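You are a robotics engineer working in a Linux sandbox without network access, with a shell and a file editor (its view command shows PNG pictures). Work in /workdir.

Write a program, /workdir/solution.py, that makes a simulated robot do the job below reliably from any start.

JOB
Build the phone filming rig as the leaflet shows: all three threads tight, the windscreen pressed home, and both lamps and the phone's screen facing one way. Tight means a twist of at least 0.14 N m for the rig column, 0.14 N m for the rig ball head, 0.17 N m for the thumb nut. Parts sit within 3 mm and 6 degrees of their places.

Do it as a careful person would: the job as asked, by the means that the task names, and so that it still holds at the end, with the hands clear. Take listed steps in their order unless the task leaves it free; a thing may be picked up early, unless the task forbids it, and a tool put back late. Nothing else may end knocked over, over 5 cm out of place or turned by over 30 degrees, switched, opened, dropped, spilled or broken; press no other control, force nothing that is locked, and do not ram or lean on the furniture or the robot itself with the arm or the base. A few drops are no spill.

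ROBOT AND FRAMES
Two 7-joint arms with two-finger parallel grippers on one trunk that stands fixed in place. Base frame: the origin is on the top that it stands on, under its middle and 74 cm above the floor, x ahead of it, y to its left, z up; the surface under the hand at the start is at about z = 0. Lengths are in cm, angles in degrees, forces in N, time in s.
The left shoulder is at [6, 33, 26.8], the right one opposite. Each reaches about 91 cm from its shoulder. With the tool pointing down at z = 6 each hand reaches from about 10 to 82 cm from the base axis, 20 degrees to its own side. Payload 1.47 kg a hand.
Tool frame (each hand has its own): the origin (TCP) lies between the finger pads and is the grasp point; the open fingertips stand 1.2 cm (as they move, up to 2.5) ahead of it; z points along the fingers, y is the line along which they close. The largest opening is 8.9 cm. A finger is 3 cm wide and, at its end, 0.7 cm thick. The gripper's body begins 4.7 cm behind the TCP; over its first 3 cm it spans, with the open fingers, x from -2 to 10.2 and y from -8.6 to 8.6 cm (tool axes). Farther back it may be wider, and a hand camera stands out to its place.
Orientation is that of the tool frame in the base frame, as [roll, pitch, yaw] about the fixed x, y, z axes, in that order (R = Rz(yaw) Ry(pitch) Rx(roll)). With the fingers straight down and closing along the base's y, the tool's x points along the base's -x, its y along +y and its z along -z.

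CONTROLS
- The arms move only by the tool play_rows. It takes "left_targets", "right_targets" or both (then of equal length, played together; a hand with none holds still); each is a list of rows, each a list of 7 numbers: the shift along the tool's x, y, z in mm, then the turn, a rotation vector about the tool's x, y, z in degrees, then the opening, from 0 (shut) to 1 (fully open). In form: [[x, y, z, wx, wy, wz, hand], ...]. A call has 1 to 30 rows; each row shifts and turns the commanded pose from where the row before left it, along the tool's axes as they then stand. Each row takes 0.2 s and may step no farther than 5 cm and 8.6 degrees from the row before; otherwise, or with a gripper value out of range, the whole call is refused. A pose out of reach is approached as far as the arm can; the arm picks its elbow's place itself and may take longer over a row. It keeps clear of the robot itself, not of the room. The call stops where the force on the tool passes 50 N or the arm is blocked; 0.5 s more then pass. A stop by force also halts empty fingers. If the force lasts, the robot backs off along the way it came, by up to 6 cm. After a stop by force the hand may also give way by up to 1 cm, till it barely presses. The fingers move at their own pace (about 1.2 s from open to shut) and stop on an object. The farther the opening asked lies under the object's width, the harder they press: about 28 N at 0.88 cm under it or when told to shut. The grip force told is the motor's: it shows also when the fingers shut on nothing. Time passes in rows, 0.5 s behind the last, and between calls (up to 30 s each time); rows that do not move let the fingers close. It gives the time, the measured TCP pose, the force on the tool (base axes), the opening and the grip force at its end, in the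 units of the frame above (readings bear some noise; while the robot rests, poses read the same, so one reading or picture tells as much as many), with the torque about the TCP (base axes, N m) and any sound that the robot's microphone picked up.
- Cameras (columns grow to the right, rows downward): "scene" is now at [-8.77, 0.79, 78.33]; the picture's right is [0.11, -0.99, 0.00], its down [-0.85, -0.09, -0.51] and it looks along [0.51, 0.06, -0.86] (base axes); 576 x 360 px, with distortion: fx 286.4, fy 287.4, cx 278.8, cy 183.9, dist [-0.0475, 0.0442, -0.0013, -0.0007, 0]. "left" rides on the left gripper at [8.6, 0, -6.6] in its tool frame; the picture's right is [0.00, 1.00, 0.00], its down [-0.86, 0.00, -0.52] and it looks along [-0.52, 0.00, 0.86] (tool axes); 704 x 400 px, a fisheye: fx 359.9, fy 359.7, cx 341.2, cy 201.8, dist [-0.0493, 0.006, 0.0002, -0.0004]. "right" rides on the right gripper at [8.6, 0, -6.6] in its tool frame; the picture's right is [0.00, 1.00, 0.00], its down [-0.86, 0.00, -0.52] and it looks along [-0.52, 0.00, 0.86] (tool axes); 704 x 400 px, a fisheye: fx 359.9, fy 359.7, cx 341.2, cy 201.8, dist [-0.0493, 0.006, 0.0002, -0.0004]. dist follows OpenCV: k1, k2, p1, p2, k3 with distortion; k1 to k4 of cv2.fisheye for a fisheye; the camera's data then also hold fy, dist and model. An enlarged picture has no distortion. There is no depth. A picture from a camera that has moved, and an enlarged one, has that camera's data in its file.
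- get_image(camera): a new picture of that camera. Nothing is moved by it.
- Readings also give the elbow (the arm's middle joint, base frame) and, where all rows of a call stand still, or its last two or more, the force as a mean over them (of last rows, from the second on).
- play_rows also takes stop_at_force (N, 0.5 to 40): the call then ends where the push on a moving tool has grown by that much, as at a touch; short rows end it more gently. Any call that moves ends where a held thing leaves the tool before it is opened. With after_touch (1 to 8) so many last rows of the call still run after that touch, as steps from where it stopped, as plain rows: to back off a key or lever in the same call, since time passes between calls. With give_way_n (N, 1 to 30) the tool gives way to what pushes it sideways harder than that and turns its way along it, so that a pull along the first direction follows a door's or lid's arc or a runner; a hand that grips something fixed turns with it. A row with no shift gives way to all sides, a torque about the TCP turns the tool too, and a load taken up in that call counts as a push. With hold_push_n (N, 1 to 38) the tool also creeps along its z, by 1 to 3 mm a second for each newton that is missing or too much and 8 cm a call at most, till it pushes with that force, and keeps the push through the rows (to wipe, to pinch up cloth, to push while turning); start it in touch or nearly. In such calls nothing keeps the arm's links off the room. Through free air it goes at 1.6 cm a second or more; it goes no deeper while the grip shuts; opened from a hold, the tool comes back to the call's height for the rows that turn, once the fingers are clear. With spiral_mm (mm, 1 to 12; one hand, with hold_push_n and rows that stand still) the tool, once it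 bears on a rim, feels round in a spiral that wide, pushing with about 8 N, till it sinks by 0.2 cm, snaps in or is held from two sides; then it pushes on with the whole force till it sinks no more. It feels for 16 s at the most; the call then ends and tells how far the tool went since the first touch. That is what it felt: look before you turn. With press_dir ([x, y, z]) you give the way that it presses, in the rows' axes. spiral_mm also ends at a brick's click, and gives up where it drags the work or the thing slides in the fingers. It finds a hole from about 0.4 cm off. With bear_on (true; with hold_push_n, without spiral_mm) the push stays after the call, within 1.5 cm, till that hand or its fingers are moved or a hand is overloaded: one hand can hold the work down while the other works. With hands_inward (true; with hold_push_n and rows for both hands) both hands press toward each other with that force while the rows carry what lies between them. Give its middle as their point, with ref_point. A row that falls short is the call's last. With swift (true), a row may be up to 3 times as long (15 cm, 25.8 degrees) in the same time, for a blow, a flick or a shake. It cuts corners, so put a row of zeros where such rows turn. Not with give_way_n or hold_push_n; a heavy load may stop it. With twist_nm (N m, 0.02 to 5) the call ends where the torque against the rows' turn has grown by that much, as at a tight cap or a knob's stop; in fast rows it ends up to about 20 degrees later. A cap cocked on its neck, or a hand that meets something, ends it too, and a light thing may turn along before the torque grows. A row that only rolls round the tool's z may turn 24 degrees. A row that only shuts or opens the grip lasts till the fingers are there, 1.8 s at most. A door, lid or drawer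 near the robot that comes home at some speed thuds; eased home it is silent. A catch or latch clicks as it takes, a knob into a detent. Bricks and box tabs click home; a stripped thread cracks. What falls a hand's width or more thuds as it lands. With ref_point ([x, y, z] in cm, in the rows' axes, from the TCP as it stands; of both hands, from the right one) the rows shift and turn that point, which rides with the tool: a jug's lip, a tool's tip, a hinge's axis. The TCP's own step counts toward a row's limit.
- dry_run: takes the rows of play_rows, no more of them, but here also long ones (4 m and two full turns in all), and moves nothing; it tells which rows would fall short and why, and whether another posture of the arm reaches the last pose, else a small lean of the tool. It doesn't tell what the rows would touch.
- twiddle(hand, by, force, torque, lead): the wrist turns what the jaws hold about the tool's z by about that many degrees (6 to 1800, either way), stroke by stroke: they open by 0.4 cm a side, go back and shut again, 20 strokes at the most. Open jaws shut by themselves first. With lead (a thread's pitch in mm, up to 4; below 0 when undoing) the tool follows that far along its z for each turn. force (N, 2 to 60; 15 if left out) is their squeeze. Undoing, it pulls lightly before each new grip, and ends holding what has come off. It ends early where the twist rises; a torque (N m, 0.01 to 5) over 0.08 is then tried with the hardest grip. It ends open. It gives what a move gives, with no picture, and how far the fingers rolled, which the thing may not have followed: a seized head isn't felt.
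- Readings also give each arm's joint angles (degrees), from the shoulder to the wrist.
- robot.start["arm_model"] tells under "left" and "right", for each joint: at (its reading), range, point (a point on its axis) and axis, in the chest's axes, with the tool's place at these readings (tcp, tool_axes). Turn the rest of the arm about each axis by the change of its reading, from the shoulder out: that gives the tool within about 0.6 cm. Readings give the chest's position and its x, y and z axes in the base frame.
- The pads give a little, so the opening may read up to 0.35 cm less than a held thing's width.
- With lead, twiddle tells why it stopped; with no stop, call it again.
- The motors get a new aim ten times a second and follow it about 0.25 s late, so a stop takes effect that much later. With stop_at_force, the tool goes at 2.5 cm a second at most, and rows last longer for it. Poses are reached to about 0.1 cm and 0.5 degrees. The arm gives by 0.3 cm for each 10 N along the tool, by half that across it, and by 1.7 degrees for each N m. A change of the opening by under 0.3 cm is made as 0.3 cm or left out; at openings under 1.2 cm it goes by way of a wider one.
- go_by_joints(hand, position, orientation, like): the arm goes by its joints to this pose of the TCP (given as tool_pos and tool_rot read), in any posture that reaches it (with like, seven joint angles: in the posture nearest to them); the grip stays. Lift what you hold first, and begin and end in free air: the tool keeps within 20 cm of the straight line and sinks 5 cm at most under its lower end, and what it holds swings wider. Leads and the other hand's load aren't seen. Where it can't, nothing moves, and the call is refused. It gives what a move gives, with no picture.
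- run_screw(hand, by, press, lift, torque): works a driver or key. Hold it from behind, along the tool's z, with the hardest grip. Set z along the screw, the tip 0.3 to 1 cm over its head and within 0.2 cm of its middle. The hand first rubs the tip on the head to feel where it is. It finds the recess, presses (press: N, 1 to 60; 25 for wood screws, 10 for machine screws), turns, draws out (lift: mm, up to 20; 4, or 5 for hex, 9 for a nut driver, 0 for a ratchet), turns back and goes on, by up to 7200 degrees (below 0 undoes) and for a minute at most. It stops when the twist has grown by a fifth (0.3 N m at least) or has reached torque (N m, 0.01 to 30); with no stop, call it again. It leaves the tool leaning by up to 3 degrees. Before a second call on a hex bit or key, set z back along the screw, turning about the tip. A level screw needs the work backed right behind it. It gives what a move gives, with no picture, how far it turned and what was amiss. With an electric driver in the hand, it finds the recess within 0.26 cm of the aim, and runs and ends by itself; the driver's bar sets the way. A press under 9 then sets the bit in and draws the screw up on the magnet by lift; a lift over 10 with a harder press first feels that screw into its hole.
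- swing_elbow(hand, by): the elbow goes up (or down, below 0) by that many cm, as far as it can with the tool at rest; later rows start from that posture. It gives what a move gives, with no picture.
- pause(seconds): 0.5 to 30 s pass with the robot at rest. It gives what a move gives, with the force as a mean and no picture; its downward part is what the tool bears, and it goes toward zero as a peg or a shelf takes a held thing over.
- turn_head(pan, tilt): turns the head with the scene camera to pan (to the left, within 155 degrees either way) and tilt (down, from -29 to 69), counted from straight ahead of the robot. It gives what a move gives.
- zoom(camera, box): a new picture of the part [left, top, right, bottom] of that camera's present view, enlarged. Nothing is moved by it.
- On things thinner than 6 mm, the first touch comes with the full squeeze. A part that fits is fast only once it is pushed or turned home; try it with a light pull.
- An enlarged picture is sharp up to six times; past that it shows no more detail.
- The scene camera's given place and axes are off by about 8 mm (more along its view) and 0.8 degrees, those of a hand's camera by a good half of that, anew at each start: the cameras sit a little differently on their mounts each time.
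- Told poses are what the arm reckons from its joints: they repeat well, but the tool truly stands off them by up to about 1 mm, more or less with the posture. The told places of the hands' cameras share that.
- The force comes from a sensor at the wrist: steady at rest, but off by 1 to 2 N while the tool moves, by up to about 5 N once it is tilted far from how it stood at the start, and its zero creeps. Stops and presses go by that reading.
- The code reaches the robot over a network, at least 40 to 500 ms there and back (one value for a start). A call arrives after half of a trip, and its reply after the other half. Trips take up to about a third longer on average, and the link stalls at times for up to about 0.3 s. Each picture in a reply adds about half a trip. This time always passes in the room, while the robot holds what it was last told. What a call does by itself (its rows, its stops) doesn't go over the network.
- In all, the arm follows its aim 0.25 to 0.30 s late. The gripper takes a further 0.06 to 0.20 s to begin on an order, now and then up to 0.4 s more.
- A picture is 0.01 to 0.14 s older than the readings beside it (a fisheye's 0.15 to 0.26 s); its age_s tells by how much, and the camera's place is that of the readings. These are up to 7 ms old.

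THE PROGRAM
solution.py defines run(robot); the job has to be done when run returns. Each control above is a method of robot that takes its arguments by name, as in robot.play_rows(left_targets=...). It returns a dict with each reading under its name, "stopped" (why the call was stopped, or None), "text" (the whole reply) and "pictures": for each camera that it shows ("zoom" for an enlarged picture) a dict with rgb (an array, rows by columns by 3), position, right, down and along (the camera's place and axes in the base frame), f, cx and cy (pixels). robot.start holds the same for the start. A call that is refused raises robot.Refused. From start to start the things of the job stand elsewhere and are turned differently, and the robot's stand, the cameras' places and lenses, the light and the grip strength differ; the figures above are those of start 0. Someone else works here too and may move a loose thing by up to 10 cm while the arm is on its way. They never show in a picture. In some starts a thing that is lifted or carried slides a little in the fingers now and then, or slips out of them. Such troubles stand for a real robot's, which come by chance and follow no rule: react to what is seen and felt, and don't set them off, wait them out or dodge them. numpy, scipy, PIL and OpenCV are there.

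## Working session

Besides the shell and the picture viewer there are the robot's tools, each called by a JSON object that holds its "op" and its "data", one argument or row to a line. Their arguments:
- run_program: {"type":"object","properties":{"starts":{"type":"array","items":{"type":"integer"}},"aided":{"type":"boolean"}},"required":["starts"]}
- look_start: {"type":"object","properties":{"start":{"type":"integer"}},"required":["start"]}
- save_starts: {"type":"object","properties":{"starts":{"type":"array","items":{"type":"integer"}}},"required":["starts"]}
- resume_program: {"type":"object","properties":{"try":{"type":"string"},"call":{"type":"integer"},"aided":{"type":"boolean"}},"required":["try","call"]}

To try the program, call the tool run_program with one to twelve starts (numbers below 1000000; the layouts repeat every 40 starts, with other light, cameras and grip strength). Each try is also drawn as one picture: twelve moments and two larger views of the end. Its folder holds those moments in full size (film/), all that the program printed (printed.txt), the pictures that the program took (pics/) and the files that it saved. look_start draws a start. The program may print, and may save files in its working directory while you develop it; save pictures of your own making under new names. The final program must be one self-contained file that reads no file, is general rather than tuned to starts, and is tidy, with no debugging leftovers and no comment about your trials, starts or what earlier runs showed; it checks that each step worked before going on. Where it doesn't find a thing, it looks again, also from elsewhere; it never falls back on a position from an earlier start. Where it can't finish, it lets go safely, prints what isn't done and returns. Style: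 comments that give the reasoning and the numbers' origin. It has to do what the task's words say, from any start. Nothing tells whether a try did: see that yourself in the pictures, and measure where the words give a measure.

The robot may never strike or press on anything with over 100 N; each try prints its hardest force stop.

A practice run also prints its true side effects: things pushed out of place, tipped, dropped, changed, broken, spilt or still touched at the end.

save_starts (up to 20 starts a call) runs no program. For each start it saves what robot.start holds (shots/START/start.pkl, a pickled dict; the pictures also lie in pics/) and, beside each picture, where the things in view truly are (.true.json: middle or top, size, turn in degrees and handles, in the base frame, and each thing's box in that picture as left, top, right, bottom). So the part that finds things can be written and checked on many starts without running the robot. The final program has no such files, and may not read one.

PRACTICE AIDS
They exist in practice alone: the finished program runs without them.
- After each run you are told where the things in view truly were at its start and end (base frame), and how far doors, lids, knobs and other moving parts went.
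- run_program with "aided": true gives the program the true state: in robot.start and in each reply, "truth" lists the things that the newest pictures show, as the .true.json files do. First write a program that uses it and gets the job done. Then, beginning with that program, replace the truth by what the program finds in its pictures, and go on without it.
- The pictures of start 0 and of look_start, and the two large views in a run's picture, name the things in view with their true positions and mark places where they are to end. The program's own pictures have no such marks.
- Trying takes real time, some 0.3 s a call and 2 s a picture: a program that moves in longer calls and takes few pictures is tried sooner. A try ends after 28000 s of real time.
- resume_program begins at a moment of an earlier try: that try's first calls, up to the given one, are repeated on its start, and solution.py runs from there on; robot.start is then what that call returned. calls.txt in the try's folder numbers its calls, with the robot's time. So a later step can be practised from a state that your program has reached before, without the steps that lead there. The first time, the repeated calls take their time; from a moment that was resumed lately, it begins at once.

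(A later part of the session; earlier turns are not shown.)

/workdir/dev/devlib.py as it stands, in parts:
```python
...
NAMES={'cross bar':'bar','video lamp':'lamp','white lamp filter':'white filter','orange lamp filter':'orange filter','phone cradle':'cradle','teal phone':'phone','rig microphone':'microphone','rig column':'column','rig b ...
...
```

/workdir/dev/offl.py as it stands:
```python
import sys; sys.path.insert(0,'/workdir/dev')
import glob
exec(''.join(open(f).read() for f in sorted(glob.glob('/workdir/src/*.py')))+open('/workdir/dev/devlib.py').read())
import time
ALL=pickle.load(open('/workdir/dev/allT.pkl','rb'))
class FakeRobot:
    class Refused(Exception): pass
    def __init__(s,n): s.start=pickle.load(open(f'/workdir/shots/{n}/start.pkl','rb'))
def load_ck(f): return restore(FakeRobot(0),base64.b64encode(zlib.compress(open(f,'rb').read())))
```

```bash
cd /workdir && cat > dev/t10.py <<'EOF'
from offl import *
for n in range(40):
    a=ALL[n]; a=list(a.values()) if isinstance(a,dict) else a
    s=''
    for t in a:
        nm=NAMES.get(t['name'],t['name'])
        if nm in('white filter','phone'): continue
        s+=' %s(%d,%d%s)'%({'orange filter':'rack','leaflet':'LF','windscreen':'ws','microphone':'mic','ball head':'bh','column':'col','cradle':'cr'}.get(nm,nm),t['centre'][0],t['centre'][1],'|%d'%t['yaw'] if nm in('leaflet','orange filter','bar') else '')
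    print(n,s)
print(ALL[0][:3] if isinstance(ALL[0],list) else list(ALL[0].items())[:3])
EOF
python3 dev/t10.py
```

```text
0  bar(36,45|174) lamp(40,-16) lamp(50,-5) rack(41,-29|-90) cr(31,-31) mic(23,-14) col(50,14) bh(46,35) nut(34,28) ws(26,2) LF(68,-2|-90) base(37,5)
1  bar(15,16|-88) lamp(0,-46) lamp(35,-32) rack(31,-44|-90) cr(21,-46) mic(32,11) col(25,20) bh(41,-6) nut(27,10) ws(23,-25) LF(60,-11|-88) base(27,-9)
2  bar(45,32|-20) lamp(26,-16) lamp(46,-8) rack(36,-39|-90) cr(16,-4) mic(34,-14) col(33,-24) bh(40,12) nut(0,11) ws(48,-28) LF(63,0|-91) base(32,-4)
3  bar(15,15|96) lamp(30,-21) lamp(24,-6) rack(41,-39|-90) cr(44,-23) mic(22,-47) col(31,25) bh(47,14) nut(38,8) ws(37,-29) LF(64,-4|-90) base(37,-4)
4  bar(35,38|-76) lamp(24,0) lamp(60,-29) rack(41,-29|-90) cr(52,-11) mic(43,-12) col(8,19) bh(21,18) nut(30,16) ws(50,0) base(37,5) LF(68,0|-92)
5  bar(21,32|69) lamp(52,-14) lamp(41,-9) rack(41,-29|-90) cr(34,-13) mic(48,8) col(32,25) bh(46,24) nut(31,18) ws(43,-19) base(37,5) LF(68,-2|-86)
6  bar(22,9|-90) lamp(52,8) lamp(46,-14) rack(41,-29|-90) cr(19,-21) mic(34,-12) col(24,30) bh(45,32) nut(29,18) ws(52,-20) base(37,5) LF(68,-1|-90)
7  bar(19,56|-137) lamp(24,19) lamp(59,-17) rack(41,-9|-90) cr(27,-12) mic(25,-5) col(44,13) bh(24,29) nut(35,39) ws(32,8) base(37,25) LF(68,30|-93)
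8  bar(17,9|68) lamp(25,-11) lamp(39,-16) rack(41,-39|-90) cr(42,-48) mic(53,-40) col(47,13) bh(33,11) nut(32,32) ws(23,-20) base(37,-4) LF(69,-8|-88)
9  bar(20,29|-108) lamp(12,-6) lamp(14,-23) rack(41,-39|-90) cr(42,-51) mic(26,-28) col(34,24) bh(21,-7) nut(44,16) ws(48,7) base(37,-4) LF(68,-11|-92)
10  bar(7,19|166) lamp(18,1) lamp(28,-47) rack(36,-34|-90) cr(43,-21) mic(37,17) col(47,-2) bh(34,35) nut(26,20) ws(40,-11) LF(63,-2|-96) base(32,0)
11  bar(16,48|-5) lamp(45,-23) lamp(23,-5) rack(36,-24|-90) cr(34,-2) mic(45,1) col(18,7) bh(34,29) nut(23,23) ws(16,-3) LF(61,5|-86) base(32,10)
12  bar(29,40|-92) lamp(16,11) lamp(57,-15) rack(41,-19|-90) cr(35,0) mic(11,-15) col(47,39) bh(15,44) nut(36,36) ws(25,-17) LF(64,21|-80) base(37,15)
13  bar(22,16|-96) lamp(20,-12) lamp(37,-27) rack(41,-39|-90) cr(38,-46) mic(49,-22) col(46,28) bh(54,35) nut(36,11) ws(49,-12) LF(68,2|-83) base(37,-4)
14  bar(27,41|-8) lamp(42,-11) lamp(26,-6) rack(41,-29|-90) cr(29,-16) mic(22,-19) col(17,-3) bh(30,18) nut(42,24) ws(15,5) base(37,5) LF(65,11|-102)
15  bar(40,-8|170) lamp(55,-52) lamp(10,-56) rack(41,-59|-90) cr(46,-46) mic(36,-48) col(53,-23) bh(12,-4) nut(48,8) ws(25,-19) base(37,-24) LF(70,-22|-92)
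16  bar(24,42|-121) lamp(55,-31) lamp(52,5) rack(41,-29|-90) cr(50,-17) mic(26,4) col(38,24) bh(16,21) nut(19,8) ws(26,-7) base(37,5) LF(69,6|-90)
17  bar(19,10|134) lamp(42,-31) lamp(25,-62) rack(41,-49|-90) cr(26,-27) mic(50,-26) col(49,-17) bh(48,1) nut(49,15) ws(14,-39) base(37,-14) LF(66,-19|-92)
18  bar(28,45|0) lamp(46,-19) lamp(35,-35) rack(41,-29|-90) cr(15,-8) mic(16,-38) col(34,36) bh(23,6) nut(47,6) ws(31,-14) base(37,5) LF(64,16|-98)
19  bar(38,40|171) lamp(62,-19) lamp(27,-32) rack(41,-29|-90) cr(17,1) mic(37,-16) col(49,-1) bh(38,27) nut(48,31) ws(31,-9) base(37,5) LF(66,8|-89)
20  bar(18,19|161) lamp(29,-54) lamp(43,-23) rack(41,-39|-90) cr(23,-29) mic(23,-8) col(18,-15) bh(49,14) nut(51,29) ws(55,-38) LF(67,6|-86) base(37,-4)
21  bar(39,48|-52) lamp(34,-21) lamp(42,-3) rack(15,-14|-135) cr(13,12) mic(12,0) col(48,4) bh(33,32) nut(47,20) ws(27,-7) LF(60,-7|-134) base(37,12)
22  bar(43,40|177) lamp(53,-19) lamp(52,-7) rack(41,-29|-90) cr(35,-16) mic(51,-37) col(21,14) bh(15,25) nut(21,42) ws(47,23) base(37,5) LF(68,-3|-87)
23  bar(18,10|-60) lamp(36,-28) lamp(45,-37) rack(41,-49|-90) cr(38,-63) mic(40,-42) col(26,-26) bh(55,23) nut(37,12) ws(52,-60) LF(62,-10|-98) base(37,-14)
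24  bar(16,20|90) lamp(45,-1) lamp(22,-15) rack(41,-49|-90) cr(19,-50) mic(28,-47) col(28,27) bh(21,-4) nut(32,13) ws(44,-26) LF(60,-14|-91) base(37,-14)
25  bar(17,27|83) lamp(29,-47) lamp(51,-41) rack(41,-39|-90) cr(49,-15) mic(34,8) col(20,-1) bh(24,-14) nut(34,19) ws(63,-24) LF(67,5|-85) base(37,-4)
26  bar(13,6|-96) lamp(33,-30) lamp(32,-20) rack(41,-39|-90) cr(49,-40) mic(46,-20) col(33,27) bh(38,13) nut(48,11) ws(49,-6) base(37,-4) LF(66,0|-88)
27  bar(19,27|-84) lamp(53,-24) lamp(36,-20) rack(41,-29|-90) cr(25,-11) mic(48,8) col(52,15) bh(34,31) nut(45,50) ws(52,-13) base(37,5) LF(68,0|-92)
28  bar(20,1|-82) lamp(46,-16) lamp(47,-23) rack(41,-39|-90) cr(17,-36) mic(41,-24) col(31,-18) bh(45,26) nut(10,18) ws(51,-9) base(37,-4) LF(68,3|-87)
29  bar(46,38|87) lamp(22,-28) lamp(60,-34) rack(41,-29|-90) cr(52,-6) mic(23,-17) col(17,20) bh(19,8) nut(31,38) ws(37,-6) base(37,5) LF(67,-6|-92)
30  bar(22,33|126) lamp(24,14) lamp(50,-1) rack(41,-29|-90) cr(33,-11) mic(46,-9) col(20,4) bh(51,21) nut(52,14) ws(39,-11) base(37,5) LF(69,5|-91)
31  bar(25,42|-6) lamp(40,-8) lamp(49,-3) rack(41,-29|-90) cr(49,-12) mic(44,21) col(22,2) bh(27,21) nut(10,22) ws(27,-21) base(37,5) LF(67,7|-91)
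32  bar(14,9|82) lamp(26,-20) lamp(18,-59) rack(41,-49|-90) cr(28,-40) mic(38,-30) col(22,-29) bh(45,2) nut(32,19) ws(50,-12) LF(66,-9|-97) base(37,-14)
33  bar(31,26|170) lamp(41,-35) lamp(24,-41) rack(41,-44|-90) cr(59,-35) mic(49,-6) col(21,-14) bh(30,5) nut(44,8) ws(34,-24) LF(69,-3|-92) base(37,-9)
34  bar(28,25|179) lamp(47,-6) lamp(61,-32) rack(41,-29|-90) cr(12,-6) mic(23,0) col(48,18) bh(14,5) nut(33,44) ws(30,-7) base(37,5) LF(70,-2|-92)
35  bar(47,24|85) lamp(50,0) lamp(45,-21) rack(41,-39|-90) cr(50,-32) mic(53,-16) col(28,-16) bh(37,15) nut(31,30) ws(36,-22) base(37,-4) LF(68,3|-90)
36  bar(28,25|-165) lamp(27,-43) lamp(22,-10) rack(41,-44|-90) cr(51,-25) mic(34,-26) col(31,5) bh(14,4) nut(24,12) ws(55,-46) base(37,-9) LF(67,-7|-84)
37  bar(32,33|15) lamp(32,-21) lamp(42,-25) rack(36,-44|-90) cr(27,-47) mic(31,2) col(29,14) bh(20,4) nut(12,10) ws(9,-14) LF(60,-10|-83) base(32,-9)
38  bar(24,30|92) lamp(17,-3) lamp(50,-19) rack(41,-34|-90) cr(17,-12) mic(31,-16) col(37,42) bh(37,30) nut(30,13) ws(56,-32) LF(65,7|-96) base(37,0)
39  bar(25,51|-38) lamp(54,-6) lamp(11,-2) rack(41,-19|-90) cr(18,-5) mic(26,17) col(49,7) bh(38,28) nut(15,10) ws(23,3) base(37,15) LF(69,23|-93)
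[{'name': 'cross bar', 'centre': [36.6, 45.3, 1.2], 'size': [32.4, 2.8, 2.4], 'yaw': 174.0, 'tilt': 0, 'foot_top_z': [0.0, 2.4], 'box': [128, 134, 179, 220]}, {'name': 'video lamp', 'centre': [40.8, -16.7, 3.4], 'size': [5.8, 2.9, 6.7], 'yaw': -48.0, 'tilt': 0, 'foot_top_z': [0.0, 6.7], 'box': [343, 161, 367, 186]}, {'name': 'white lamp filter', 'centre': [37.0, -29.0, 4.8], 'size': [5.1, 0.3, 6.4], 'yaw': -90.0, 'tilt': 0, 'foot_top_z': [1.6, 8.0], 'box': [386, 181, 408, 192]}]
```

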